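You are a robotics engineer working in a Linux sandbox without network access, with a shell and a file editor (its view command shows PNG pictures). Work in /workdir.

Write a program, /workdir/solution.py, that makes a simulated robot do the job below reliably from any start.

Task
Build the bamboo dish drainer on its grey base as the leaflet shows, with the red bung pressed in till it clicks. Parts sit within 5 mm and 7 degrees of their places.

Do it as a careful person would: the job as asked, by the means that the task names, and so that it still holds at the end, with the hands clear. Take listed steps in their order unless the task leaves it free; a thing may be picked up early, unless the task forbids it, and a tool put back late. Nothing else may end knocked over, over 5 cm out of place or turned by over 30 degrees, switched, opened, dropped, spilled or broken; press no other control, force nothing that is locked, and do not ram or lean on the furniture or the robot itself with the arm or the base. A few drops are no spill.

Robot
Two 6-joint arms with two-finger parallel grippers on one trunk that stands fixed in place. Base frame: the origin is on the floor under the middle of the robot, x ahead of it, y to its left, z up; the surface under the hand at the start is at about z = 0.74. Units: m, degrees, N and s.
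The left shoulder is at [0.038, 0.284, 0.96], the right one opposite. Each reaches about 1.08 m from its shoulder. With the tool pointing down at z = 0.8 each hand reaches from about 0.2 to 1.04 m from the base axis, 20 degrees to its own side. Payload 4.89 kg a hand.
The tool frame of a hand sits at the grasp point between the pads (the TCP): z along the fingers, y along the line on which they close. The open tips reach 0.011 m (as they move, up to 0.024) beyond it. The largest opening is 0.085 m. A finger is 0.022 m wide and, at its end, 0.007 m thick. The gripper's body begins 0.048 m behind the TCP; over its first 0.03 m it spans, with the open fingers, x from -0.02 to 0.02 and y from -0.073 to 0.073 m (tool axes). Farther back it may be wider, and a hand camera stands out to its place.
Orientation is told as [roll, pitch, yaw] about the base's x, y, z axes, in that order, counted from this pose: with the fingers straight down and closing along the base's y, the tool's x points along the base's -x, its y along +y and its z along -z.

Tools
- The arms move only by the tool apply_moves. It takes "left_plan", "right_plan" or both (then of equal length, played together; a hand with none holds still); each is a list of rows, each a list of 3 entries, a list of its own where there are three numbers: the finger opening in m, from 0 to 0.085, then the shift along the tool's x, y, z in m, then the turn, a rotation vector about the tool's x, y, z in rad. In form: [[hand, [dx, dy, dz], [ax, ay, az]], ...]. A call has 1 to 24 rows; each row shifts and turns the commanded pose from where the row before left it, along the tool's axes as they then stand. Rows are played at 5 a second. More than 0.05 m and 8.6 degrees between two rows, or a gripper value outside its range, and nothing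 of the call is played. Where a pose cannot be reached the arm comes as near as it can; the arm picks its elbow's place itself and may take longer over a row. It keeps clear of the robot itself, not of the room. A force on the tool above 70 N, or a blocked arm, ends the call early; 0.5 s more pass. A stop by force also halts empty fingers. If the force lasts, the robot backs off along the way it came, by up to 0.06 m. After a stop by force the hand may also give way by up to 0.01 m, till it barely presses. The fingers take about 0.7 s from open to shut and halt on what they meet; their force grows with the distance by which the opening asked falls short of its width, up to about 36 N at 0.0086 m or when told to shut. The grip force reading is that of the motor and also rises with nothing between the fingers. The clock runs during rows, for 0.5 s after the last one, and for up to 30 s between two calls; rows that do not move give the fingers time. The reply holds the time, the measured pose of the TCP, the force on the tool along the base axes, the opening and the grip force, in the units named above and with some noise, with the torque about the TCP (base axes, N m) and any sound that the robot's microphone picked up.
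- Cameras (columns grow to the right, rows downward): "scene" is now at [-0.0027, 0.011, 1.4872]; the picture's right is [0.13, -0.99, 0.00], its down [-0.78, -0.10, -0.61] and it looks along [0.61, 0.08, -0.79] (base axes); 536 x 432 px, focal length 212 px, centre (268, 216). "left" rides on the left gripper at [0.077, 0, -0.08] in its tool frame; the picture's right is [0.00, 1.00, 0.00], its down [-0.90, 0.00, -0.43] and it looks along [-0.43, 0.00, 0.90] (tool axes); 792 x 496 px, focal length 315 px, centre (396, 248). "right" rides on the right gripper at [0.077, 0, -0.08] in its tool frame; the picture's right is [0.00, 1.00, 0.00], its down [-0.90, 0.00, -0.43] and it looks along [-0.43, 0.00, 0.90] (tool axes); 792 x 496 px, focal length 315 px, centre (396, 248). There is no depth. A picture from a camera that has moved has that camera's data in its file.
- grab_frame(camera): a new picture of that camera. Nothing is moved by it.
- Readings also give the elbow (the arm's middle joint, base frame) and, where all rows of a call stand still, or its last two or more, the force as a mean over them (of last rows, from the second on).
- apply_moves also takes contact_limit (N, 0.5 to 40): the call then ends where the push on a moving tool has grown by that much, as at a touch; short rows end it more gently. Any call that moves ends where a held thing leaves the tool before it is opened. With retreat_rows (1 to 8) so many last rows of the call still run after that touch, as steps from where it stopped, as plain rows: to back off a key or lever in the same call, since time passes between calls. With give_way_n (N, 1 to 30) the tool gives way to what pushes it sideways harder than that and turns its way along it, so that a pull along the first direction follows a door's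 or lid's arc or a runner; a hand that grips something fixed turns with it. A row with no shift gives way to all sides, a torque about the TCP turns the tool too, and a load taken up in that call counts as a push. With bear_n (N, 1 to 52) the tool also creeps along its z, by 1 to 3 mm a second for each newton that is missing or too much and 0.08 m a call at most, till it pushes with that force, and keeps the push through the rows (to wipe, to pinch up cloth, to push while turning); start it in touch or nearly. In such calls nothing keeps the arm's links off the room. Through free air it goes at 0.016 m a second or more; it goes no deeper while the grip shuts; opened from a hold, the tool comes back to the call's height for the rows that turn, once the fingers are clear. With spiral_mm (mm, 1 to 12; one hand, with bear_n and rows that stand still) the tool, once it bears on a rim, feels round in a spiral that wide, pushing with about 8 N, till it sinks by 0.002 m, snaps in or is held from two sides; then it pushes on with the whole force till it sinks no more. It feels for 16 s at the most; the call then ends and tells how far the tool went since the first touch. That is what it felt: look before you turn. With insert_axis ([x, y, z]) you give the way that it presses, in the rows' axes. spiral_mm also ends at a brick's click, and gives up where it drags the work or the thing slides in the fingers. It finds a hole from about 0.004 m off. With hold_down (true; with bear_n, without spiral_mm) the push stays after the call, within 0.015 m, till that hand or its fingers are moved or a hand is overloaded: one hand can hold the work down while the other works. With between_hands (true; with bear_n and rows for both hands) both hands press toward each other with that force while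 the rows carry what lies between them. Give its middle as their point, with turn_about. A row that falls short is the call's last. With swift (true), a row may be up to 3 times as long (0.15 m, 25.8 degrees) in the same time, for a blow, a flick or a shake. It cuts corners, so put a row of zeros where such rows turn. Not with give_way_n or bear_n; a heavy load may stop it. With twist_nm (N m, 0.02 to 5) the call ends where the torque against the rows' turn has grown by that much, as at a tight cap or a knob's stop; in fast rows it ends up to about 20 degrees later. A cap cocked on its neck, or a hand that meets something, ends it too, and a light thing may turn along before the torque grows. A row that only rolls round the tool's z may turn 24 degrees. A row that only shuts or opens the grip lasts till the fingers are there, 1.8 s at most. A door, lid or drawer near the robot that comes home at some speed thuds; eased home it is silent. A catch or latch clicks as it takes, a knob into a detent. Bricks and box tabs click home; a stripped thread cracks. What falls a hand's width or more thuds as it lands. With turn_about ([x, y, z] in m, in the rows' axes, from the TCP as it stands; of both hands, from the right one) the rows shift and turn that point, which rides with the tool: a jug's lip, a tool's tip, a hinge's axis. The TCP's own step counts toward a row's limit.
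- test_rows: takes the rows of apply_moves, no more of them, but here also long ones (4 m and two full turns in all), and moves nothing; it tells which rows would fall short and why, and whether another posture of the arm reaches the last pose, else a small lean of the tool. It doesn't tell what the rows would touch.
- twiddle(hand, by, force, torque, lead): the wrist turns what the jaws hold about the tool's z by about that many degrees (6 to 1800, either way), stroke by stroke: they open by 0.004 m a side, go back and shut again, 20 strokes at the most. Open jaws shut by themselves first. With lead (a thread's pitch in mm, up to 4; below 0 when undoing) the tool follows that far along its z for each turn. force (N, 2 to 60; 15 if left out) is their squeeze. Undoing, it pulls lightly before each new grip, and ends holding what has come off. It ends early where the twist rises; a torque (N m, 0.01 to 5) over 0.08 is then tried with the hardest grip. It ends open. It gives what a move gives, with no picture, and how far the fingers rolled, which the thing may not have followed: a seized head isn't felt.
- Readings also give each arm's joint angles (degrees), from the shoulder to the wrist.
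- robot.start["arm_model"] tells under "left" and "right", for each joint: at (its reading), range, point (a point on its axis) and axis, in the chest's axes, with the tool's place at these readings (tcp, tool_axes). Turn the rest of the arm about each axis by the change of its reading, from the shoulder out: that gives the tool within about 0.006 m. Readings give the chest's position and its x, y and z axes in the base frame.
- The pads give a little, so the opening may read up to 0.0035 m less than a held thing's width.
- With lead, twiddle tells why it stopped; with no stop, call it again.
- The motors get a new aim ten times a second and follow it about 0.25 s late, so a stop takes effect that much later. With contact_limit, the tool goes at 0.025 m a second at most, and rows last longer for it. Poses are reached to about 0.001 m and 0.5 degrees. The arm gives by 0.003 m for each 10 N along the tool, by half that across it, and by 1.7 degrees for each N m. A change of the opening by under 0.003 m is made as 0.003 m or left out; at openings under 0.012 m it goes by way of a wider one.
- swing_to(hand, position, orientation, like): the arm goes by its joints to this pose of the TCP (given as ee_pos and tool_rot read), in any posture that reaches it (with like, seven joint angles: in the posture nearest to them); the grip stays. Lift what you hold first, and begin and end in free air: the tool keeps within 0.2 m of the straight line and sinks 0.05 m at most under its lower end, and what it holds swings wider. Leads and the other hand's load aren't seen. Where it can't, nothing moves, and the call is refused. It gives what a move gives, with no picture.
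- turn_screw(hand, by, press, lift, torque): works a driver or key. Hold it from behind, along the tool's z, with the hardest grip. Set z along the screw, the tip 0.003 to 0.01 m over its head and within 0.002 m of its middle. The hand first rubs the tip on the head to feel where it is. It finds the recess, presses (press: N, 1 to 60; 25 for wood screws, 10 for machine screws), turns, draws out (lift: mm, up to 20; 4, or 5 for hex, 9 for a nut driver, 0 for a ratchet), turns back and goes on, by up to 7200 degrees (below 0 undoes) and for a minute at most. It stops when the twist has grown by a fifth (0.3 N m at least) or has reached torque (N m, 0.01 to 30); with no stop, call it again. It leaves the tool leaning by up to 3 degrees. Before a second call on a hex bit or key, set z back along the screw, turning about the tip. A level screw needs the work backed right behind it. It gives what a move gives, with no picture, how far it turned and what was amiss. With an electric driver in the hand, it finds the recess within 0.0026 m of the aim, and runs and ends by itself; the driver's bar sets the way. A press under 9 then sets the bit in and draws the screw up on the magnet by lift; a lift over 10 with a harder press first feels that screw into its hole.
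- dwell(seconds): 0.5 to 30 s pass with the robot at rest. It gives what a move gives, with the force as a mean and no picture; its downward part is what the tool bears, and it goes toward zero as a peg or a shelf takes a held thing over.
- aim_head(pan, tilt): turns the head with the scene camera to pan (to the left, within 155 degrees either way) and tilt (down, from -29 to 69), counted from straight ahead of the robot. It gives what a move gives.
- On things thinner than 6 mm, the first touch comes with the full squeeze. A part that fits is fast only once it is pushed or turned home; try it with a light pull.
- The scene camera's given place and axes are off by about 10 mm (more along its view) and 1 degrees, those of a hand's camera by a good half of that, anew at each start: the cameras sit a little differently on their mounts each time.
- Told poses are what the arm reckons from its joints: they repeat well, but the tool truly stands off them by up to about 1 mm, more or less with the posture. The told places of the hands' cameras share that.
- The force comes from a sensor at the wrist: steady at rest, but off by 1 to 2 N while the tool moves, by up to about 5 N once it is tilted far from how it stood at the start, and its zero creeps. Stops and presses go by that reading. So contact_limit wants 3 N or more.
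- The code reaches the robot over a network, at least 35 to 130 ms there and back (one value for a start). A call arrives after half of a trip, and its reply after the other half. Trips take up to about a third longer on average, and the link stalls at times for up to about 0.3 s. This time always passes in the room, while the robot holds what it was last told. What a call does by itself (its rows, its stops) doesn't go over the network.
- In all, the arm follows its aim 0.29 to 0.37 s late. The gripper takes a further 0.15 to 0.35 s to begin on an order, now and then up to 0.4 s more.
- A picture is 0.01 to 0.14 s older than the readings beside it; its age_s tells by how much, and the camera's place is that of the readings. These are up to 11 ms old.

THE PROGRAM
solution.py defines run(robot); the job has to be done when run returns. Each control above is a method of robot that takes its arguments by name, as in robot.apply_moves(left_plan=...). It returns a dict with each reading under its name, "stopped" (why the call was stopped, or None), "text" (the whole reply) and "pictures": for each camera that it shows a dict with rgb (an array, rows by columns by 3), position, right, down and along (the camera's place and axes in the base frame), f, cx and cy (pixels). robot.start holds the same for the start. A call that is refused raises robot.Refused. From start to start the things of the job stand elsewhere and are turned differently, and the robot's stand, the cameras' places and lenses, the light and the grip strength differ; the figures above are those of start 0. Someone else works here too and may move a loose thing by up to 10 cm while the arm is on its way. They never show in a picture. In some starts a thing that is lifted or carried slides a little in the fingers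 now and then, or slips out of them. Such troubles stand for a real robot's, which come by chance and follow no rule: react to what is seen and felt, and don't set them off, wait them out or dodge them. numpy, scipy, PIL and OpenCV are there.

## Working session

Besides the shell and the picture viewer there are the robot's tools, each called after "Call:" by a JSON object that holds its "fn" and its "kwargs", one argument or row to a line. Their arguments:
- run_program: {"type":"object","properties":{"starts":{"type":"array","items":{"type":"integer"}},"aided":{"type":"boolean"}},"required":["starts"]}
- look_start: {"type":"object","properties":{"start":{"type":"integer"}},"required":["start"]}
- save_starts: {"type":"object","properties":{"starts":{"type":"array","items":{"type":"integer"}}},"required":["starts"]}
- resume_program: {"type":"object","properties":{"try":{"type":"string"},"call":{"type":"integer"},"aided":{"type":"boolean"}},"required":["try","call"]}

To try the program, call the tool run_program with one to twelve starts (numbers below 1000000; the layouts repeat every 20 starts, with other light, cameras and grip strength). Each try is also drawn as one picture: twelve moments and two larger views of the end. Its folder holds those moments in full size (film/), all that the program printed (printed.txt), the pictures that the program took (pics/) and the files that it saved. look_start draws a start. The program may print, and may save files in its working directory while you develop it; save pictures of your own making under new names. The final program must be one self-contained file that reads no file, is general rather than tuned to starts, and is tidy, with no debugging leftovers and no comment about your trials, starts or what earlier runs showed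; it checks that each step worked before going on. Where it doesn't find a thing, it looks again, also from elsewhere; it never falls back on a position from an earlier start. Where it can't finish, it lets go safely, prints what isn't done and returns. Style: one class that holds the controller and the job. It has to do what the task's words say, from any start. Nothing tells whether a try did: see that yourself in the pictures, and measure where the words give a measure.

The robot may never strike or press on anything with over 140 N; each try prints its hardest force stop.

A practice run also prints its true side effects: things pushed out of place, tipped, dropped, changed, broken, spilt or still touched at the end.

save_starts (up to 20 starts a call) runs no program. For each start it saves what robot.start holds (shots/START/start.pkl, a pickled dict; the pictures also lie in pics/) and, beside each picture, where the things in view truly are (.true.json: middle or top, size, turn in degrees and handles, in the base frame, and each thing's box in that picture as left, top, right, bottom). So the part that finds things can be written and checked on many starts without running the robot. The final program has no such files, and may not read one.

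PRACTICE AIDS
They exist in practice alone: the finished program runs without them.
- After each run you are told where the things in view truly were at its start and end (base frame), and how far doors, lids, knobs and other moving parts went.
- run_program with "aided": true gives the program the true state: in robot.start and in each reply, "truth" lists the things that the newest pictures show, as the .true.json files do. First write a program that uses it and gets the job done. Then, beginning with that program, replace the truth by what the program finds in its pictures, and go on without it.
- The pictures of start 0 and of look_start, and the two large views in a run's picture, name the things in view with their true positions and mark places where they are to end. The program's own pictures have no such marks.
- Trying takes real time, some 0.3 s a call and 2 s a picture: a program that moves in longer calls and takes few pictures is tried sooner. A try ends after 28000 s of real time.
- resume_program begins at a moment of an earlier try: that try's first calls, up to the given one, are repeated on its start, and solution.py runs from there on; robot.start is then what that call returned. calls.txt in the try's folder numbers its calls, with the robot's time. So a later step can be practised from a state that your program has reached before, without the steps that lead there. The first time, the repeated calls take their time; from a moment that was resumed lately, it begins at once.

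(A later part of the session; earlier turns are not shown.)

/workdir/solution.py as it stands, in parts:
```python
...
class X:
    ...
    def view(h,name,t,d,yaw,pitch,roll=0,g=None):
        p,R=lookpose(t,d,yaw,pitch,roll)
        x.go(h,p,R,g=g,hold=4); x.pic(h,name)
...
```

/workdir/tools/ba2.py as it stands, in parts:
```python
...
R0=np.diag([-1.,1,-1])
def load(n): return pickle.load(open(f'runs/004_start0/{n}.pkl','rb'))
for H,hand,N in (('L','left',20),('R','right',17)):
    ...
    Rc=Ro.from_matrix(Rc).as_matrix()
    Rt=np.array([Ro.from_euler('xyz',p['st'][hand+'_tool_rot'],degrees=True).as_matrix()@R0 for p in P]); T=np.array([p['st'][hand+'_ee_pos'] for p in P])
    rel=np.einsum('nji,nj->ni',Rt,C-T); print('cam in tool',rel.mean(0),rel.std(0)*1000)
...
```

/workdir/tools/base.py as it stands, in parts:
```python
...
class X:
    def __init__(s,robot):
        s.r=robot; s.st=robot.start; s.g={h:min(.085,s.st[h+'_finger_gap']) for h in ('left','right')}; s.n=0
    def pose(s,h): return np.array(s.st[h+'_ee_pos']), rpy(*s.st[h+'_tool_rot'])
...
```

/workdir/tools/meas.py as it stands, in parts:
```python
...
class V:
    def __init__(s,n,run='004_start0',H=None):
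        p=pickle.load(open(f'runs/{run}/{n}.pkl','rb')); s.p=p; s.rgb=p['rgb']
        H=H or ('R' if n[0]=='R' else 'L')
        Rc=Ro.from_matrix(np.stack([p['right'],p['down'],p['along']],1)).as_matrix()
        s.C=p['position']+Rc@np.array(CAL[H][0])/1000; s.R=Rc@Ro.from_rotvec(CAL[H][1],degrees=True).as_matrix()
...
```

```bash
cd /workdir; mkdir -p src; cat > src/a_core.py <<'E'
"""Builds the bamboo dish drainer: bung, feet, rails, pegs, posts and cup, in the leaflet's order.

The hand cameras are calibrated on the tray and on their own fingers. Parts are found by colour,
fitted edge by edge to models, gripped where a height map leaves room, and set in by touch.
Shapes are given in mm; all else is in m and rad. Poses are 4 x 4 matrices.
"""
import itertools

import cv2
import numpy as np
from scipy import ndimage
from scipy.spatial.transform import Rotation

MM = 1e-3
DEG = np.pi / 180
EX, EY, EZ = np.eye(3)
HANDS = ("left", "right")
TOOL_DOWN = np.diag([-1.0, 1.0, -1.0])
FULL_OPEN = 0.085


# ---------------------------------------------------------------- geometry

def unit(v):
    return v / (np.linalg.norm(v, axis=-1, keepdims=True) + 1e-12)


def dot(a, b):
    return (a * b).sum(-1)


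def turn(vector):
    return Rotation.from_rotvec(vector).as_matrix()


def turn_vector(rot):
    return Rotation.from_matrix(rot).as_rotvec()


def turn_between(a, b):
    """The least turn that takes the unit vector a to b."""
    axis = np.cross(a, b)
    sine = np.linalg.norm(axis)
    if sine < 1e-9:
        axis = np.cross(a, EX if abs(a[0]) < 0.9 else EY)
    return turn(unit(axis) * np.arctan2(sine, a @ b))


def angle_between(a, b):
    return np.arccos(np.clip(dot(a, b), -1, 1))


def wrap(angle):
    return (angle + np.pi) % (2 * np.pi) - np.pi


def make_pose(rot=np.eye(3), pos=(0, 0, 0)):
    pose = np.eye(4)
    pose[:3, :3], pose[:3, 3] = rot, pos
    return pose


def invert(pose):
    return make_pose(pose[:3, :3].T, -pose[:3, :3].T @ pose[:3, 3])


def carry_points(pose, points):
    return np.asarray(points) @ pose[:3, :3].T + pose[:3, 3]


def shifted(pose, offset):
    return make_pose(pose[:3, :3], pose[:3, 3] + offset)


def twist_pose(twist):
    return make_pose(turn(twist[3:]), twist[:3])


def heading(pose):
    return np.arctan2(pose[1, 0], pose[0, 0])


def midpoints(half, spacing):
    count = max(1, round(2 * half / spacing))
    return ((np.arange(count) + 0.5) / count * 2 - 1) * half


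def box(x, y, z, adds=True):
    """A box over the ranges x, y and z, added to a shape or cut from it."""
    low, high = np.array([x, y, z], float).T * MM
    return adds, False, (low + high) / 2, (high - low) / 2


def cylinder(diameter, z, at=(0, 0), adds=True):
    """An upright cylinder over the range z, added to a shape or cut from it."""
    r = diameter / 2
    return (adds, True) + box((at[0] - r, at[0] + r), (at[1] - r, at[1] + r), z)[2:]


class Shape:
    """A solid of boxes and cylinders, with the points of its edges and of its skin."""

    def __init__(self, solids, colour=None, spacing=2.5):
        self.solids, self.colour, self.spacing = solids, colour, spacing * MM
        self.bounds = [(centre, half) for adds, _, centre, half in solids if adds]
        self.low = np.min([centre - half for centre, half in self.bounds], 0)
        self.high = np.max([centre + half for centre, half in self.bounds], 0)
        self.edges = self._find_edges()
        self._skins = {}

    def contains(self, points, grow=0.0):
        inside = np.zeros(points.shape[:-1], bool)
        for adds, is_round, centre, half in self.solids:
            q = np.abs(points - centre)
            size = half + (grow if adds else -grow)
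            if is_round:
                within = q[..., 0] ** 2 + q[..., 1] ** 2 < size[0] ** 2
            else:
                within = (q[..., 0] < size[0]) & (q[..., 1] < size[1])
            within &= q[..., 2] < size[2]
            inside = inside | within if adds else inside & ~within
        return inside

    def _find_edges(self):
        """Edge points, the ways into the two faces that meet there, and whether it is a ridge."""
        found = []
        for adds, is_round, centre, half in self.solids:
            if is_round:
                angles = midpoints(np.pi, min(self.spacing / half[0], 0.3))
                radial = np.outer(np.cos(angles), EX) + np.outer(np.sin(angles), EY)
                for end in (-1, 1):
                    found.append((centre + radial * half[0] + end * half[2] * EZ, radial, EZ, not adds))
                continue
            for k, s, t in itertools.product(range(3), (-1, 1), (-1, 1)):
                along, a, b = np.roll(np.eye(3), -k, axis=0)
                steps = midpoints(half[k], self.spacing)
                found.append((centre + (s * a + t * b) * half + np.outer(steps, along), a, b, False))
        points = np.vstack([f[0] for f in found])
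        a, b = (np.vstack([np.broadcast_to(f[k], f[0].shape) for f in found]) for k in (1, 2))
        bore = np.concatenate([np.full(len(f[0]), f[3]) for f in found])
        signs = np.array([(1, 1), (1, -1), (-1, 1), (-1, -1)])
        filled = np.stack([self.contains(points + 0.1 * MM * (s * a + t * b)) for s, t in signs], 1)
        ridge = filled.sum(1) == 1
        keep = ridge | ((filled.sum(1) == 3) & ~(bore & (self.colour is not None)))
        odd = signs[np.where(ridge, filled.argmax(1), filled.argmin(1))]
        return points[keep], (a * odd[:, :1])[keep], (b * odd[:, 1:])[keep], ridge[keep], bore[keep]

    def skin(self, spacing):
        """Points all over the surface."""
        if spacing not in self._skins:
            found = []
            for _, is_round, centre, half in self.solids:
                grids = [np.linspace(-h, h, int(2 * h / spacing) + 2) for h in half]
                for k in (2,) if is_round else range(3):
                    axes = [g[[0, -1]] if i == k else g for i, g in enumerate(grids)]
                    face = np.stack(np.meshgrid(*axes), -1).reshape(-1, 3)
                    found.append(centre + (face[np.hypot(*face[:, :2].T) < half[0]] if is_round else face))
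                if is_round:
                    angle, z = np.meshgrid(midpoints(np.pi, min(spacing / half[0], 0.8)), grids[2])
                    wall = np.stack([np.cos(angle) * half[0], np.sin(angle) * half[0], z], -1)
                    found.append(centre + wall.reshape(-1, 3))
            points = np.vstack(found)
            self._skins[spacing] = points[self.contains(points, 1e-5) & ~self.contains(points, -1e-5)]
        return self._skins[spacing]

    def outline(self, eye, up):
        """The edges seen from eye: points, directions, the side with more of a cue, and that cue.

        The cue is 0 for none, 1 for brightness and 2 for a warm colour. Level faces are taken to
        be brighter than upright ones.
        """
        points, a, b, ridge, bore = self.edges
        sight = unit(eye - points)
        outward = np.where(ridge, -1.0, 1.0)[:, None]
        normal_a, normal_b = outward * b, outward * a
        sees_a, sees_b = dot(normal_a, sight) > 0.02, dot(normal_b, sight) > 0.02
        crease = (dot(normal_a, sight) > 0.15) & (dot(normal_b, sight) > 0.15)
        contour = ridge & (sees_a != sees_b)
        lit_a, lit_b = normal_a @ up, normal_b @ up
        inward = np.where(sees_a[:, None], a, b)
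        side = np.where(crease[:, None], np.where((lit_a > lit_b)[:, None], a, b), inward)
        cue = np.where(crease, abs(lit_a - lit_b) > 0.5, 0)
        if self.colour in ("red", "dark wood", "bamboo"):
            cue = np.where(contour, np.where(bore, 1, 2), cue)
        elif self.colour is None:
            upright = np.where(sees_a, lit_a, lit_b) < 0.5
            side = np.where((contour & upright)[:, None], -side, side)
            contour &= upright | (bore & (dot(a, sight) > 0))
            cue = np.where(contour, 1, cue)
        else:
            cue = 0 * cue
        keep = crease | contour
        found = [(points[keep], np.cross(a, b)[keep], side[keep], cue[keep])]
        for adds, is_round, centre, half in self.solids:
            distance = np.hypot(*(eye - centre)[:2])
            if not (adds and is_round) or distance < 1.5 * half[0]:
                continue
            for sign in (-1, 1):
                angle = np.arctan2(*(eye - centre)[1::-1]) + sign * np.arccos(half[0] / distance)
                radial = np.array([np.cos(angle), np.sin(angle), 0])
                line = centre + radial * half[0] + np.outer(midpoints(half[2], self.spacing), EZ)
                line = line[self.contains(line - 0.1 * MM * radial) & ~self.contains(line + 0.1 * MM * radial)]
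                ones = np.ones((len(line), 1))
                cue = {None: 1, "steel": 0}.get(self.colour, 2)
                found.append((line, ones * EZ, ones * radial * (1 if cue == 1 else -1), np.full(len(line), cue)))
        points, along, side, cue = (np.concatenate(column) for column in zip(*found))
        steps = 0.8 * MM * 1.35 ** np.arange(17)
        rays = points[:, None] + unit(eye - points)[:, None] * steps[:, None]
        seen = ~self.contains(rays, -0.1 * MM).any(1)
        return points[seen], along[seen], side[seen], cue[seen]


class PadShape:
    """The edges of the two finger pads that stand out in the picture of their own camera."""

    def __init__(self, gap):
        tip, found = tip_reach(gap), []
        for sign in (-1, 1):
            inner, grey, outer = (sign * (gap / 2 + d * MM) for d in PAD["y"])
            near, top = PAD["x"] * MM, tip - PAD["top"] * MM
            tip_z = tip + PAD["tip"] * MM
            for start, end, bright, count in (
                    ((-near, inner, top + 2 * MM), (-near, inner, tip - 5 * MM), -sign * EY, 24),
                    ((-7 * MM, inner, tip_z), (7 * MM, inner, tip_z), EZ, 16),
                    ((near, grey, top + 2 * MM), (near, grey, tip - 6 * MM), sign * EY, 24),
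                    ((near, outer, top + 4 * MM), (near, outer, tip - 12 * MM), -sign * EY, 18),
                    ((near, grey + sign * MM, top), (near, outer - sign * MM, top), EZ, 8)):
                line = np.linspace(start, end, count)
                ones = np.ones((count, 1))
                found.append((line, ones * unit(line[1] - line[0]), ones * bright, np.ones(count, int)))
        self.lines = tuple(np.concatenate(column) for column in zip(*found))

    def outline(self, eye, up):
        return self.lines


PAD = dict(x=11.0, y=[0.0, 1.5, 7.5], top=37.5, tip=0.0)


def tip_reach(gap):
    """How far the finger tips reach beyond the TCP at this opening."""
    return np.sqrt(0.0575 ** 2 - (gap / 2 - 0.0057) ** 2) - 0.033


def hand_boxes(gap):
    """The gripper with its camera as (pose, half size) boxes in the tool frame."""
    tip, half = tip_reach(gap) / MM, gap / 2 / MM
    swing = np.arcsin((half - 5.7) / 57.5) - np.arcsin(37 / 57.5)
    elbow = np.array([30.6, -83.7]) + turn(-swing * EZ)[:2, :2] @ (32.5, -6.0)
    boxes = []

    def add(x, y, z):
        boxes.append((make_pose(pos=box(x, y, z)[2]), abs(box(x, y, z)[3])))

    def link(start, end, width, thickness, sign):
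        start, end = (np.array([0, sign * p[0], p[1]]) * MM for p in (start, end))
        size = np.array([width, thickness, np.linalg.norm(end - start) / MM + thickness]) * MM / 2
        way = end - start
        boxes.append((make_pose(turn(np.arctan2(-way[1], way[2]) * EX), (start + end) / 2), size))

    for sign in (-1, 1):
        add((-11, 11), sign * np.array([half, half + 7.5]), (tip - 37.5, tip))
        add((-8, 8), sign * np.array([half + 7.5, half + 13.2]), (tip - 42, tip - 6.5))
        knuckle, heel = (half + 7.5, tip - 44), (half + 25.5, tip - 51)
        link(knuckle, (13.2, -80), 39, 12, sign)
        link(knuckle, heel, 27, 11, sign)
        link(heel, elbow, 28, 12, sign)
        link(elbow, (30.6, -83.7), 14, 14, sign)
    add((-16, 16), (-27, 27), (-75, -48))
    add((-20, 20), (-42, 42), (-100, -70))
    for a, b in ((38, 16), (29, 29), (16, 38)):
        add((-a, a), (-b, b), (-200, -97))
    add((-57, -30), (-18, 18), (-132, -83))
    add((36, 68), (-8, 8), (-130, -102))
    add((61, 99), (-18, 18), (-121, -82))
    return boxes


# ---------------------------------------------------------------- pictures

class View:
    """A picture, with the pose and the opening of the hand that took it."""

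    def __init__(self, picture, mount, hand=None, tool=np.eye(4), gap=FULL_OPEN):
        self.rgb = cv2.GaussianBlur(picture["rgb"].astype(np.float32), (0, 0), 0.6)
        self.focal, self.centre = picture["f"], np.array([picture["cx"], picture["cy"]]) - 0.5
        self.mount, self.hand, self.tool, self.gap = mount, hand, tool, gap

    @property
    def camera(self):
        return self.tool @ self.mount

    def project(self, points):
        local = carry_points(invert(self.camera), points)
        return local[..., :2] / np.maximum(local[..., 2:], 1e-3) * self.focal + self.centre

    def within(self, pixels, margin=0):
        size = np.array(self.rgb.shape[1::-1]) - 1
        return ((pixels >= margin) & (pixels <= size - margin)).all(-1)

    def hidden(self, points, boxes, margin):
        """Which points lie behind one of the (pose, half size) boxes."""
        if not boxes or not len(points):
            return np.zeros(len(points), bool)
        eye = self.camera[:3, 3]
        poses, half = np.array([b[0] for b in boxes]), np.array([b[1] for b in boxes]) + margin
        start = np.einsum("mji,mj->mi", poses[:, :3, :3], eye - poses[:, :3, 3])
        outside = (abs(start) > half).any(1)
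        rays = (points - eye) @ poses[outside, :3, :3] + 1e-12
        near, far = ((s * half - start)[outside, None] / rays for s in (-1, 1))
        enter, leave = np.minimum(near, far).max(2), np.maximum(near, far).min(2)
        return ((enter < leave) & (enter < 1) & (enter > 0)).any(0)

    def find_edges(self, pixels, normals, cue, reach):
        """Looks along each normal for an edge: how far off it lies, and how strong it is."""
        offsets = np.arange(-2 * round(2 * reach + 2), 2 * round(2 * reach + 2) + 1) / 2
        along = normals[:, None, ::-1] * (1, -1)
        grid = (pixels[:, None] + normals[:, None] * offsets[:, None]).astype(np.float32)
        profile = sum(cv2.remap(self.rgb, grid + np.float32(s * along), None, cv2.INTER_LINEAR,
                                borderMode=cv2.BORDER_REPLICATE) for s in (-1, 0, 1)) / 3
        level = profile.mean(2)
        warmth = (profile[..., 0] - profile[..., 1:].mean(2)) / (level + 15)
        scale = level.mean(1, keepdims=True) + 40
        change = np.linalg.norm(profile[:, 2:] - profile[:, :-2], axis=2) / np.sqrt(3) / scale
        brighter, warmer = (level[:, 2:] - level[:, :-2]) / scale, warmth[:, 2:] - warmth[:, :-2]
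        strength = np.where(cue[:, None] == 1, brighter, change)
        strength = np.where(cue[:, None] == 2, 0.5 * change + 0.7 * warmer, strength)
        peak = (strength[:, 1:-1] >= strength[:, :-2]) & (strength[:, 1:-1] > strength[:, 2:])
        merit = np.sqrt(np.maximum(strength[:, 1:-1], 0)) * peak * np.exp(-0.5 * (offsets[2:-2] / reach) ** 2)
        rows, best = np.arange(len(pixels)), merit.argmax(1)
        before, top, after = (strength[rows, best + k] for k in range(3))
        offset = offsets[best + 2] + np.clip(0.25 * (before - after) / (before - 2 * top + after - 1e-9), -0.3, 0.3)
        return offset, np.where(merit[rows, best] > 0, top, 0)


class Sighting:
    """The edges of one shape in one view; the shape's pose is given in the frame of carrier."""

    def __init__(self, view, shape, pose, boxes=(), carrier=np.eye(4)):
        self.view, self.carrier = view, carrier
        place = carrier @ pose
        points, along, side, cue = shape.outline(carry_points(invert(place), view.camera[:3, 3]), place[2, :3])
        world = carry_points(place, points)
        pixels = view.project(world)
        way = view.project(carry_points(place, points + 0.1 * MM * along)) - pixels
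        normals = unit(way)[:, ::-1] * (1, -1)
        toward = view.project(carry_points(place, points + 0.1 * MM * side)) - pixels
        normals *= np.where(dot(normals, toward) < 0, -1, 1)[:, None]
        keep = view.within(pixels, 6) & ~view.hidden(world, boxes, 1.2 * MM)
        self.share = keep.sum() / max(len(keep), 1)
        self.points, self.normals, self.cue = points[keep], normals[keep], cue[keep]

    def measure(self, pose, reach):
        """Per edge point: its miss in pixels, a weight, and the miss's slopes by shape and camera twist."""
        if not len(self.points):
            return np.zeros(0), np.zeros(0), np.zeros((0, 6)), np.zeros((0, 6))
        relative = invert(self.view.camera) @ self.carrier @ pose
        local = carry_points(relative, self.points)
        flat = local[:, :2] / local[:, 2:]
        miss, strength = self.view.find_edges(flat * self.view.focal + self.view.centre, self.normals, self.cue, reach)
        slope = np.c_[self.normals, -dot(self.normals, flat)] * self.view.focal / local[:, 2:]
        own = slope @ relative[:3, :3]
        weight = np.clip((strength - 0.008) / 0.04, 0, 1)
        return miss, weight, np.c_[own, np.cross(self.points, own)], -np.c_[slope, np.cross(local, slope)]
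E
cat > tools/dims.py <<'E'
import sys,pickle; sys.path.insert(0,'src')
import a_core
from a_core import *
np.set_printoptions(precision=3,suppress=True,linewidth=200)
M0=make_pose(Rotation.from_matrix([[0,-.9026,-.4305],[1,0,0],[0,-.4305,.9026]]).as_matrix(),[.077,0,-.08])
MOUNT={'left':M0@twist_pose(np.r_[np.array([.18,-6,6.5])*MM,np.array([-.05,-.14,.07])*DEG]),'right':M0@twist_pose(np.r_[np.array([4.17,2.56,11.8])*MM,np.array([-.59,.23,-.5])*DEG])}
def load(n,run='004_start0',hand=None):
    p=pickle.load(open(f'runs/{run}/{n}.pkl','rb')); h=hand or ('right' if n[0]=='R' else 'left'); st=p['st']
    T=make_pose(Rotation.from_euler('xyz',st[h+'_tool_rot'],degrees=True).as_matrix()@TOOL_DOWN,st[h+'_ee_pos'])
    return View(p,MOUNT[h],h,T,st[h+'_finger_gap'])
def hb(v): return [(v.tool@p,h) for p,h in hand_boxes(v.gap)]
def draw(v,sights,s=3,crop=True):
    uv=np.vstack([v.project(carry_points(g.carrier@p,g.points)) for g,p in sights])
    lo=np.maximum(uv.min(0)-12,0).astype(int); hi=(uv.max(0)+12).astype(int)
    im=cv2.resize(np.clip(255*(v.rgb[lo[1]:hi[1],lo[0]:hi[0],::-1]/255)**.8,0,255).astype('u1'),None,fx=s,fy=s,interpolation=cv2.INTER_CUBIC)
    for g,p in sights:
        m,w,_,_=g.measure(p,1.5)
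        for q,mi,wi in zip(v.project(carry_points(g.carrier@p,g.points)),m,w):
            c=(255,0,0) if wi<.3 else (0,255,0) if abs(mi)<.7 else (0,0,255)
            x,y=((q-lo+.5)*s-.5).round().astype(int); im[max(y,0):y+2,max(x,0):x+2]=c
    return im[::-1,::-1]
def tile(ims,W=1600):
    rows=[];cur=[];w=0
    for im in ims:
        im=im[:,:W]
        if w+im.shape[1]>W: rows.append(cur);cur=[];w=0
        cur.append(im);w+=im.shape[1]
    rows.append(cur); out=[]
    for r in rows:
        h=max(i.shape[0] for i in r); x=np.hstack([np.pad(i,((0,h-i.shape[0]),(0,0),(0,0))) for i in r]); out.append(np.pad(x,((0,0),(0,W-x.shape[1]),(0,0))))
    return np.vstack(out)
def fitdims(build,par,bodies,free=None,tune=False,reaches=(4,3,2,1.5,1.2,1.2,1.2),pads=(),extra=(),ps=None):
    """bodies: list of [pose, views]; dims are solved by how the solids' faces move."""
    names=[k for k in par if free is None or k in free]
    nb=len(bodies); n=len(names)+6*nb+12+6
    for reach in reaches:
        sh=build(par); H=np.eye(n)*1e-6; g=np.zeros(n); tot=[]
        for bi,(pose,views) in enumerate(bodies):
            for v in views:
                oc=hb(v)+[(p2@make_pose(pos=c),h) for bj,(p2,_) in enumerate(bodies) if bj!=bi and np.linalg.norm(p2[:3,3]-pose[:3,3])>.01 for c,h in sh.bounds]+list(extra)
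                s=Sighting(v,sh,pose,oc); m,w,Jb,Jc=s.measure(pose,reach)
                J=np.zeros((len(m),n)); o=len(names)+6*bi; J[:,o:o+6]=Jb
                if tune: o=len(names)+6*nb+6*HANDS.index(v.hand); J[:,o:o+6]=Jc
                for k,name in enumerate(names):
                    q=dict(par); q[name]+=.01; so=build(q,True); d=np.zeros((len(m),3))
                    for (ad,rd,c,h),(_,_,c2,h2) in zip(sh.solids,so):
                        r=s.points-c; e=1e-6
                        if rd:
                            rr=np.hypot(*r[:,:2].T); ins=(rr<h[0]+e)&(abs(r[:,2])<h[2]+e); on=ins&(abs(rr-h[0])<e)
                            d[on,:2]=(c2-c)[:2]+r[on,:2]/h[0]*(h2-h)[0]
                        else: ins=(abs(r)<h+e).all(1)
                        for a in (2,) if rd else range(3):
                            on=ins&(abs(abs(r[:,a])-h[a])<e); d[on,a]=(c2-c)[a]+np.sign(r[on,a])*(h2-h)[a]
                    J[:,k]=dot(Jb[:,:3],d)/.01
                w=w/(1+(m/(.4*reach))**2); H+=J.T@(J*w[:,None]); g+=J.T@(w*m); tot.append(abs(m[w>.1]))
            o=len(names)+6*bi; H[o:o+6,o:o+6]+=np.diag(1/np.array(ps or [.01,.01,.01,1e-5,1e-5,.1])**2)
        for v in pads:
            sp=PadShape(v.gap); s=Sighting(v,sp,np.eye(4),(),v.tool); m,w,Jb,Jc=s.measure(np.eye(4),reach)
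            J=np.zeros((len(m),n)); o=len(names)+6*nb+6*HANDS.index(v.hand); J[:,o:o+6]=Jc
            P=a_core.PAD
            for k,(key,i) in enumerate((('x',None),('y',0),('y',1),('y',2),('top',None),('tip',None))):
                old=P[key]; P[key]=old+.01 if i is None else [x+.01*(j==i) for j,x in enumerate(old)]
                d=PadShape(v.gap).lines[0]-sp.lines[0]; P[key]=old
                J[:,n-6+k]=dot(Jb[:,:3],d)/.01*(key!='x')
            w=w/(1+(m/(.4*reach))**2); H+=J.T@(J*w[:,None]); g+=J.T@(w*m)
        H[:len(names),:len(names)]+=np.eye(len(names))*.3
        x=np.linalg.solve(H,g)
        for k,name in enumerate(names): par[name]+=x[k]
        for bi,b in enumerate(bodies): o=len(names)+6*bi; b[0]=b[0]@twist_pose(x[o:o+6])
        for hi,h in enumerate(HANDS): o=len(names)+6*nb+6*hi; MOUNT[h][:]=MOUNT[h]@twist_pose(x[o:o+6])
        P=a_core.PAD; P['y']=[a+b for a,b in zip(P['y'],x[n-5:n-2])]; P['top']+=x[n-2]; P['tip']+=x[n-1]
    print({k:round(float(v),2) for k,v in par.items()},'median',np.median(np.concatenate(tot)))
    for p,_ in bodies: print('  pose',p[:3,3]*1000,turn_vector(p[:3,:3])/DEG)
    return build(par)
def showm():
    for h in HANDS: d=invert(M0)@MOUNT[h]; print(h,d[:3,3]*1000,turn_vector(d[:3,:3])/DEG)
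E
cat > tools/d1.py <<'E'
from dims import *
def tray(p,raw=False):
    s=[box((-p['W'],p['W']),(-p['L'],p['L']),(0,p['H'])),box((-p['w'],p['w']),(-p['l'],p['l']),(p['f'],30),False)]
    for y in (p['y1'],p['y2']):
        for sy in (-1,1):
            for sx in (-1,1):
                s.append(box(sorted((sx*p['x0'],sx*p['x1'])),sorted((y+sy*p['g0'],y+sy*p['g1'])),(2,p['th'])))
    s+=[cylinder(p['RD'],(2,p['rh']),(p['rx'],p['ry'])),cylinder(p['Rd'],(p['f'],30),(p['rx'],p['ry']),False)]
    s+=[cylinder(p['SD'],(2,p['sh']),(p['sx'],p['sy'])),cylinder(p['Sd'],(p['sf'],30),(p['sx'],p['sy']),False)]
    return s if raw else Shape(s,None,2.0)
par=dict(W=90,L=175,H=16,w=86,l=171,f=4,y1=140,y2=-69,x0=59,x1=77,g0=10,g1=13,th=14,RD=65,Rd=59,rh=16,rx=31,ry=-132,SD=25,Sd=18.5,sh=16,sx=-49,sy=-133,sf=4.1)
vs=[load(f'L{i}') for i in (0,1,2,3,4,5,6,7,8,9,10,11,12,13)]+[load(f'R{i}') for i in (0,1,2,3,4,5,6,7,8,9)]
pv=[load(f'{H}g{g}') for H in 'LR' for g in (85,60,30)]+vs[8:12]+vs[-2:]
B=[[make_pose(pos=(.63,.108,.74)),vs]]
fitdims(tray,par,B,free=(),reaches=(5,4,3,2),ps=[.01,.01,1e-6,1e-5,1e-5,.1])
sh=fitdims(tray,par,B,free=set(par)-{'sf'},tune=True,pads=pv,reaches=(3,2,2,1.5,1.2,1.2,1.2,1,1)); showm(); print(a_core.PAD)
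pickle.dump(MOUNT,open('v/mount0.pkl','wb'))
cv2.imwrite('v/a.png',tile([draw(v,[(Sighting(v,sh,B[0][0],hb(v)),B[0][0])],2) for v in (vs[10],vs[-1])]+[draw(v,[(Sighting(v,PadShape(v.gap),np.eye(4),(),v.tool),np.eye(4))],2) for v in (pv[0],pv[5])]))
E
time python3 tools/d1.py
```

```text
{'W': 90.0, 'L': 175.0, 'H': 16.0, 'w': 86.0, 'l': 171.0, 'f': 4.0, 'y1': 140.0, 'y2': -69.0, 'x0': 59.0, 'x1': 77.0, 'g0': 10.0, 'g1': 13.0, 'th': 14.0, 'RD': 65.0, 'Rd': 59.0, 'rh': 16.0, 'rx': 31.0, 'ry': -132.0, 'SD': 25.0, 'Sd': 18.5, 'sh': 16.0, 'sx': -49.0, 'sy': -133.0, 'sf': 4.1} median 0.8599972855014806
  pose [629.691 108.209 739.997] [ 0.001  0.    -0.024]
{'W': 91.46, 'L': 173.48, 'H': 24.26, 'w': 84.22, 'l': 169.33, 'f': 4.45, 'y1': 139.42, 'y2': -70.45, 'x0': 59.24, 'x1': 76.75, 'g0': 10.03, 'g1': 13.12, 'th': 11.48, 'RD': 64.65, 'Rd': 56.28, 'rh': 13.74, 'rx': 29.76, 'ry': -131.15, 'SD': 25.8, 'Sd': 18.43, 'sh': 12.66, 'sx': -50.1, 'sy': -133.08, 'sf': 4.1} median 0.272651511049279
  pose [629.914 108.015 742.513] [-0.     0.     0.007]
left [ 0.512 -5.587  6.132] [-0.089 -0.169  0.175]
right [ 3.628  2.955 11.922] [-0.562  0.17  -0.593]
{'x': 11.0, 'y': [np.float64(0.02017852580092934), np.float64(1.3758384559536792), np.float64(6.537474555376771)], 'top': np.float64(37.66369701271808), 'tip': np.float64(-0.2080098245457985)}
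real	0m7.842s
user	0m12.898s
sys	0m0.320s
```

View /workdir/v/a.png

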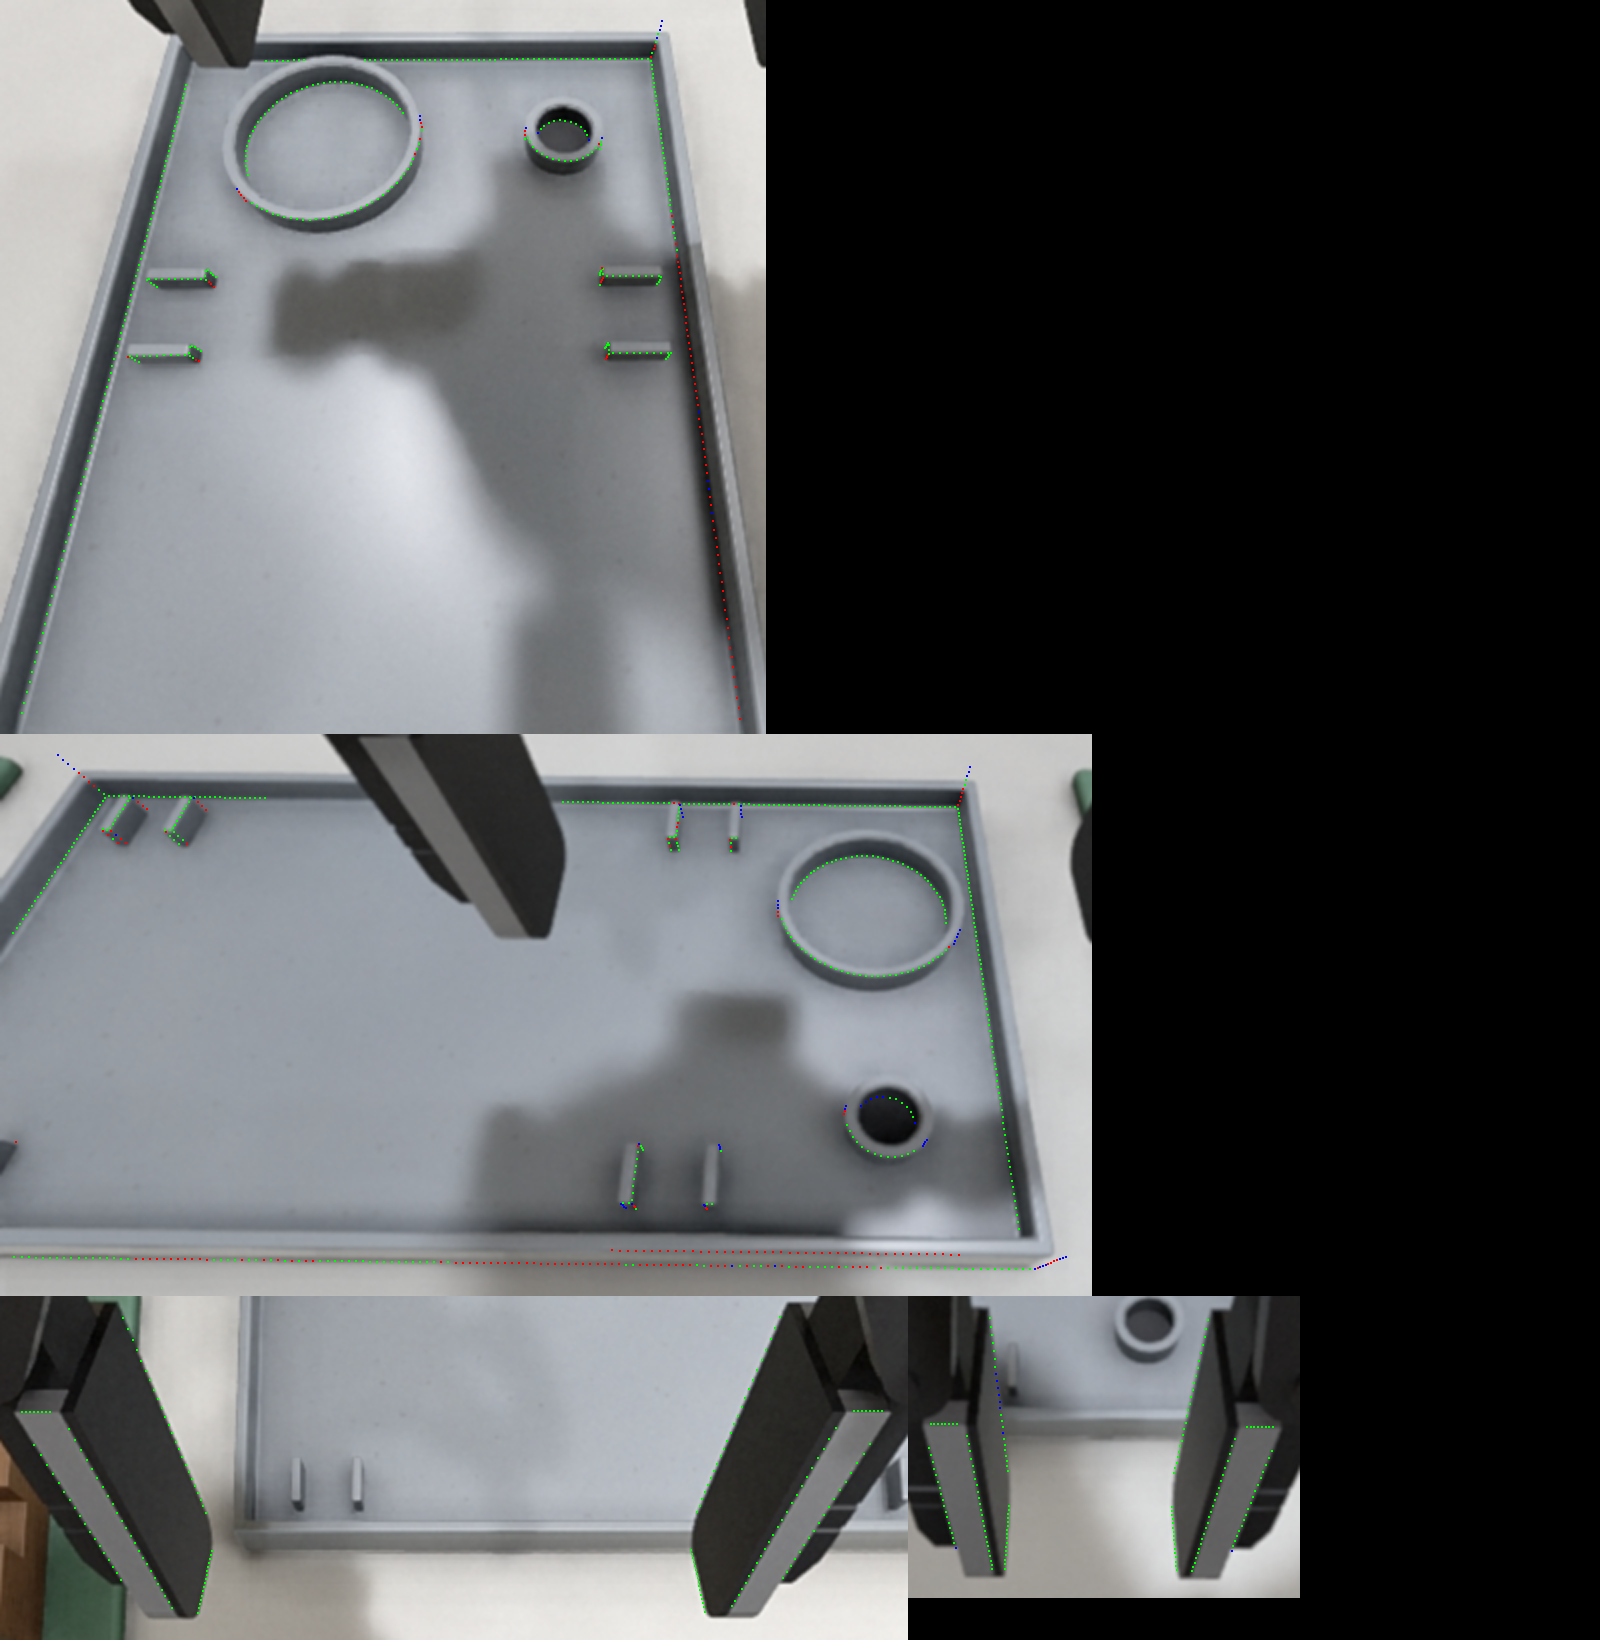

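```bash
cd /workdir; python3 - <<'E'
s=open('src/a_core.py').read()
s=s.replace("""            self._skins[spacing] = points[self.contains(points, 1e-5) & ~self.contains(points, -1e-5)]
""","""            around = self.contains(points[:, None] + 1e-5 * CORNERS)
            self._skins[spacing] = points[around.any(1) & ~around.all(1)]
""")
s=s.replace("HANDS = (","CORNERS = np.array(list(itertools.product((-1.0, 1.0), repeat=3)))\nHANDS = (")
s=s.replace("PAD = dict(x=11.0, y=[0.0, 1.5, 7.5], top=37.5, tip=0.0)","PAD = dict(x=11.0, y=[0.0, 1.38, 6.53], top=37.66, tip=-0.2)")
open('src/a_core.py','w').write(s)
s=open('tools/d1.py').read()
s=s.replace("(p['f'],30),False)]\n    for y","(p['f'],p['H']),False)]\n    for y").replace("(2,p['th'])","(p['f'],p['th'])").replace("(2,p['rh'])","(p['f'],p['rh'])").replace("(p['f'],30)","(p['f'],p['rh'])").replace("(2,p['sh'])","(p['f'],p['sh'])").replace("(p['sf'],30)","(p['sf'],p['sh'])")
s=s.replace("H=16","H=14").replace("f=4,","f=6,").replace("sf=4.1","sf=6.1").replace("set(par)-{'sf'}","set(par)").replace("pads=pv,","pads=pv,ps=[.01,.01,1e-7,1e-5,1e-5,.1],").replace(".63,.108,.74",".63,.108,.74")
s=s.replace("+[draw(v,[(Sighting(v,PadShape(v.gap),np.eye(4),(),v.tool),np.eye(4))],2) for v in (pv[0],pv[5])]","").replace("(vs[10],vs[-1])","(vs[10],vs[4],vs[-1])")
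open('tools/d1.py','w').write(s)
E
time python3 tools/d1.py
```

```text
{'W': 90.0, 'L': 175.0, 'H': 14.0, 'w': 86.0, 'l': 171.0, 'f': 6.0, 'y1': 140.0, 'y2': -69.0, 'x0': 59.0, 'x1': 77.0, 'g0': 10.0, 'g1': 13.0, 'th': 14.0, 'RD': 65.0, 'Rd': 59.0, 'rh': 16.0, 'rx': 31.0, 'ry': -132.0, 'SD': 25.0, 'Sd': 18.5, 'sh': 16.0, 'sx': -49.0, 'sy': -133.0, 'sf': 6.1} median 0.7843175268561944
  pose [629.115 108.356 739.986] [ 0.002  0.001 -0.067]
{'W': 90.95, 'L': 173.59, 'H': 15.49, 'w': 84.94, 'l': 169.89, 'f': 6.1, 'y1': 139.76, 'y2': -70.09, 'x0': 59.26, 'x1': 76.64, 'g0': 9.95, 'g1': 13.22, 'th': 14.09, 'RD': 63.54, 'Rd': 57.57, 'rh': 15.36, 'rx': 29.76, 'ry': -130.65, 'SD': 25.36, 'Sd': 18.5, 'sh': 14.48, 'sx': -49.9, 'sy': -132.74, 'sf': 6.43} median 0.3159997144742629
  pose [629.753 107.683 739.986] [0.001 0.001 0.019]
left [ 0.519 -5.742  6.367] [-0.117 -0.173  0.17 ]
right [ 3.654  2.752 12.142] [-0.62   0.155 -0.599]
{'x': 11.0, 'y': [np.float64(0.026407289352155475), np.float64(1.3862492970169127), np.float64(6.548673684571619)], 'top': np.float64(37.413989125128275), 'tip': np.float64(0.03733395739558583)}
real	0m10.048s
user	0m17.777s
sys	0m0.183s
```

View /workdir/v/a.png

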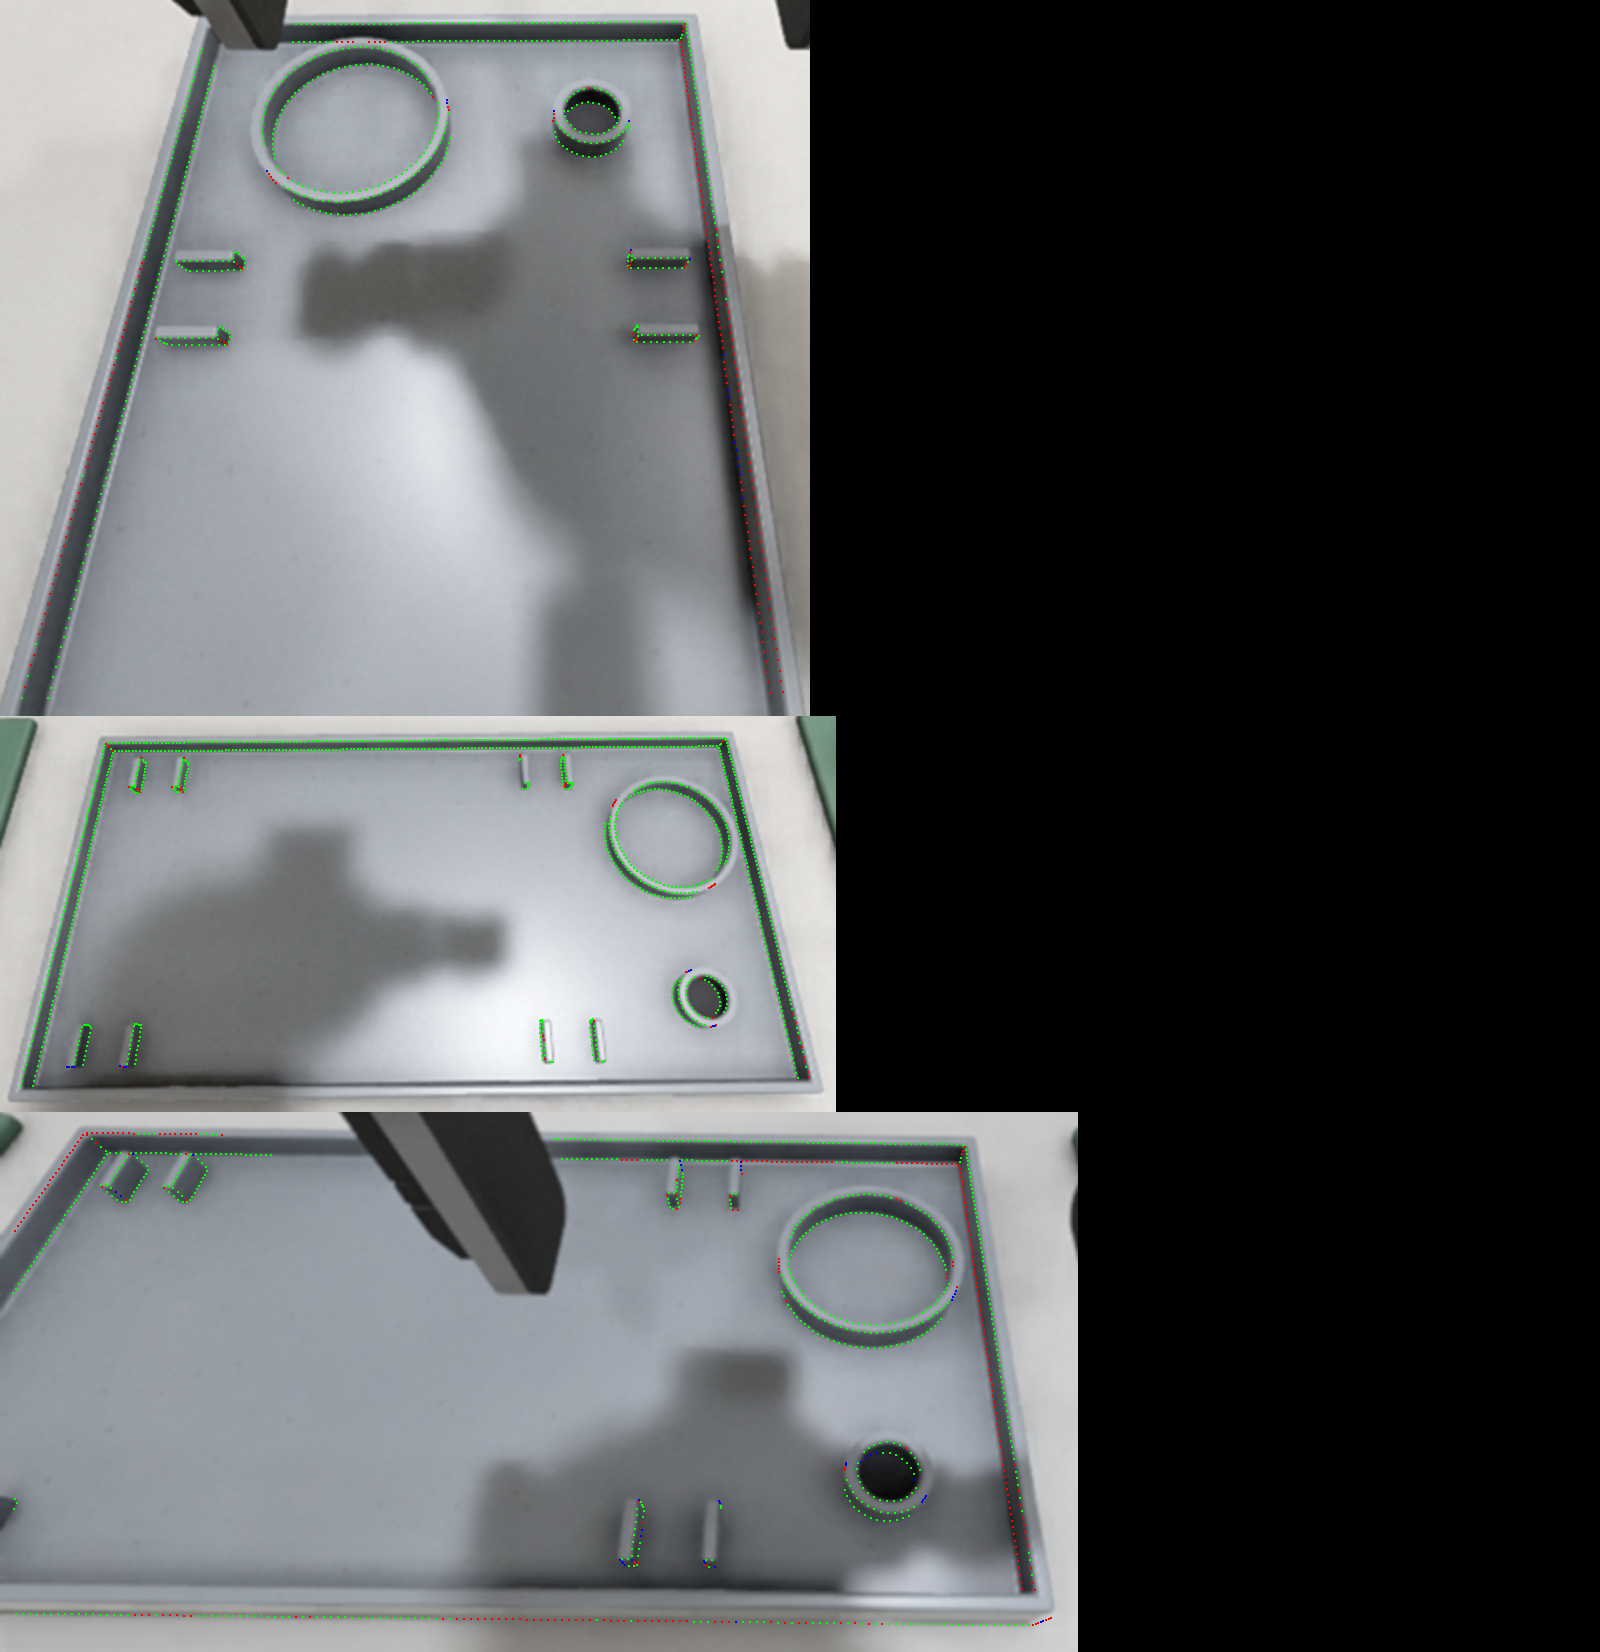

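```bash
cd /workdir; sed -i 's/PAD = dict(.*/PAD = dict(x=11.0, y=[0.0, 1.38, 6.53], top=37.5, tip=0.0)/' src/a_core.py; cat > tools/d2.py <<'E'
from dims import *
for h,m in pickle.load(open('v/mount0.pkl','rb')).items(): MOUNT[h][:]=m
ims=[]
def foot(p,raw=False):
    s=[box((-p['L'],p['L']),(-p['W'],p['W']),(-12,12))]+[box(sorted((k*p['n0'],k*p['n1'])),(-p['W'],p['W']),(p['d'],12),False) for k in (-1,1)]
    return s if raw else Shape(s,'dark wood',1.5)
vs=[load(f'L{i}') for i in (14,15,16,17,18,19,4,5,13)]
B=[[make_pose(pos=(.58,y,.76)),vs] for y in (.417,.365)]
rb=[(make_pose(pos=(.6,y,.761)),np.array([.125,.01,.013])) for y in (.469,.521)]
sh=fitdims(foot,dict(L=84,W=9,n0=33,n1=55,d=3),B,extra=rb)
ims+=[draw(v,[(Sighting(v,sh,b[0],hb(v)),b[0]) for b in B],2) for v in (vs[0],)]
def rail(p,raw=False):
    s=[box((-p['L'],p['L']),(-p['W'],p['W']),(-13,p['H']))]+[box(sorted((k*p['n0'],k*p['n1'])),(-p['W'],p['W']),(-13,p['d']),False) for k in (-1,1)]
    s+=[cylinder(p['D'],(-7,p['H']),((k-2.5)*p['p']+p['o'],0),False) for k in range(6)]
    return s if raw else Shape(s,'bamboo',1.5)
B=[[make_pose(pos=(.6,y,.761)),vs] for y in (.469,.521)]
rb=[(make_pose(pos=(.58,y,.76)),np.array([.084,.009,.012])) for y in (.417,.365)]
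sh=fitdims(rail,dict(L=125,W=10,H=13,n0=95,n1=115,d=-4,D=14,p=32,o=0),B,extra=rb)
ims+=[draw(v,[(Sighting(v,sh,b[0],hb(v)),b[0]) for b in B[1:]],2) for v in (vs[4],)]
def peg(p,raw=False):
    s=[cylinder(p['D'],(-50,p['H']))]
    return s if raw else Shape(s,'bamboo',1.5)
vs=[load(f'R{i}') for i in (10,11,12,13,14,15,16)]
B=[[make_pose(pos=(x,y,.799)),vs] for x in (.609,.657) for y in (-.152,-.202,-.252,-.302)]
rk=[(make_pose(pos=(x,-.227,.756)),np.array([.012,.095,.008])) for x in (.609,.657,.705)]
sh=fitdims(peg,dict(D=12,H=50),B,extra=rk,ps=[.01,.01,1e-6,.1,.1,.001])
def rack(p,raw=False):
    s=[box((p['m0'],p['m1']),(-p['mw'],p['mw']),(0,p['mh']))]+[box((x-p['w'],x+p['w']),(-p['l'],p['l']),(p['mh'],p['h'])) for x in (-48,0,48)]
    s+=[cylinder(p['D'],(p['mh'],p['h']),(x,y),False) for x in (-48,0,48) for y in (-75,-25,25,75)]
    return s if raw else Shape(s,'green',2)
pb=[(make_pose(pos=(x,y,.799)),np.array([.005,.005,.05])) for x in (.609,.657,.705) for y in (-.152,-.202,-.252,-.302)]
B=[[make_pose(pos=(.657,-.227,.74)),vs]]
sh=fitdims(rack,dict(m0=-202,m1=70,mw=108,mh=8,w=11,l=94,h=24,D=15),B,extra=pb,ps=[1e-6,1e-6,1e-6,1e-5,1e-5,.001],reaches=(6,6,4,3,2,2,1.5,1.5))
ims+=[draw(v,[(Sighting(v,sh,b[0],hb(v)+pb),b[0]) for b in B],2) for v in (vs[3],)]
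def cup(p,raw=False):
    s=[cylinder(p['D'],(0,p['H'])),cylinder(p['D']-2,(2,p['H']),adds=False)]
    return s if raw else Shape(s,'steel',2)
B=[[make_pose(pos=(.52,-.254,.748)),vs]]
sh=fitdims(cup,dict(D=54,H=92),B,ps=[.1,.1,1e-6,1e-5,1e-5,.001],reaches=(10,10,8,6,6,4,3,2,2,1.5,1.5))
ims+=[draw(v,[(Sighting(v,sh,b[0],hb(v)),b[0]) for b in B],2) for v in (vs[3],vs[5])]
def bung(p,raw=False):
    s=[cylinder(p['D0'],(p['z0'],0)),cylinder(p['D1'],(0,p['z1'])),cylinder(p['D2'],(p['z1'],p['z2']))]
    return s if raw else Shape(s,'red',1)
vb=vs[3:]+[load('bung0','003_start0','right'),load('bung1','003_start0','right')]
A=np.zeros((3,3));b=np.zeros(3)
for v in vb:
    r=v.rgb; m=(r[...,0]>2.5*r[...,1])&(r[...,0]>80); n,l,st,c=cv2.connectedComponentsWithStats(m.astype('u1')); k=1+st[1:,4].argmax()
    d=unit(v.camera[:3,:3]@np.r_[(c[k]-v.centre)/v.focal,1]); Q=np.eye(3)-np.outer(d,d); A+=Q; b+=Q@v.camera[:3,3]
c=np.linalg.solve(A,b); print(c)
B=[[make_pose(turn_between(EZ,unit(np.array([-.9,0,-.42]))),c),vb]]
sh=fitdims(bung,dict(D0=18,D1=26,D2=12,z0=-9,z1=3,z2=16),B,ps=[.1,.1,.1,1,1,.001],reaches=(6,6,4,3,2,2,1.5,1.5)); print(B[0][0][:3,2])
ims+=[draw(v,[(Sighting(v,sh,b[0],hb(v)),b[0]) for b in B],4) for v in (vb[2],vb[3],vb[5])]
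cv2.imwrite('v/a.png',tile(ims))
E
time python3 tools/d2.py
```

```text
{'L': 83.34, 'W': 8.78, 'n0': 31.22, 'n1': 52.32, 'd': 1.88} median 0.3674364470357465
  pose [580.21  416.836 759.928] [ 0.     0.    -0.022]
  pose [580.188 364.736 759.71 ] [ 0.    -0.    -0.114]
{'L': 124.14, 'W': 9.96, 'H': 12.55, 'n0': 95.36, 'n1': 114.2, 'd': -4.16, 'D': 12.63, 'p': 31.91, 'o': 0.0} median 0.3179884765389175
  pose [600.164 468.733 761.318] [ 0.     0.    -0.016]
  pose [600.211 520.707 761.229] [0.    0.    0.003]
{'D': 11.59, 'H': 48.96} median 0.3446761909166721
  pose [ 608.912 -151.649  798.997] [ 0.553 -0.084  0.001]
  pose [ 608.822 -201.917  799.   ] [-0.076  0.036  0.   ]
  pose [ 608.896 -251.368  799.   ] [ 0.081 -0.03  -0.   ]
  pose [ 608.709 -301.96   799.001] [-0.361  0.227 -0.   ]
  pose [ 656.937 -151.713  799.001] [ 0.3   -0.057 -0.   ]
  pose [ 656.828 -201.888  799.001] [ 0.105 -0.294 -0.   ]
  pose [ 656.804 -251.88   799.   ] [-0.364 -0.017 -0.   ]
  pose [ 656.745 -301.846  799.   ] [-0.379  0.127 -0.   ]
{'m0': -195.37, 'm1': 80.16, 'mw': 114.41, 'mh': 6.8, 'w': 12.98, 'l': 94.61, 'h': 23.8, 'D': 12.66} median 0.45574187419509354
  pose [ 657.001 -227.     740.   ] [-0.001 -0.001  0.083]
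{'D': 55.31, 'H': 94.51} median 0.5547551385167557
  pose [ 526.007 -248.613  748.   ] [-0. -0.  0.]
[ 0.431 -0.322  0.755]
{'D0': 16.53, 'D1': 24.03, 'D2': 12.99, 'z0': -7.57, 'z1': 2.5, 'z2': 16.56} median 0.439285159075788
  pose [ 432.532 -321.087  752.806] [   0.675 -114.72     1.121]
[-0.908 -0.019 -0.418]
real	0m4.745s
user	0m6.915s
sys	0m0.107s
```

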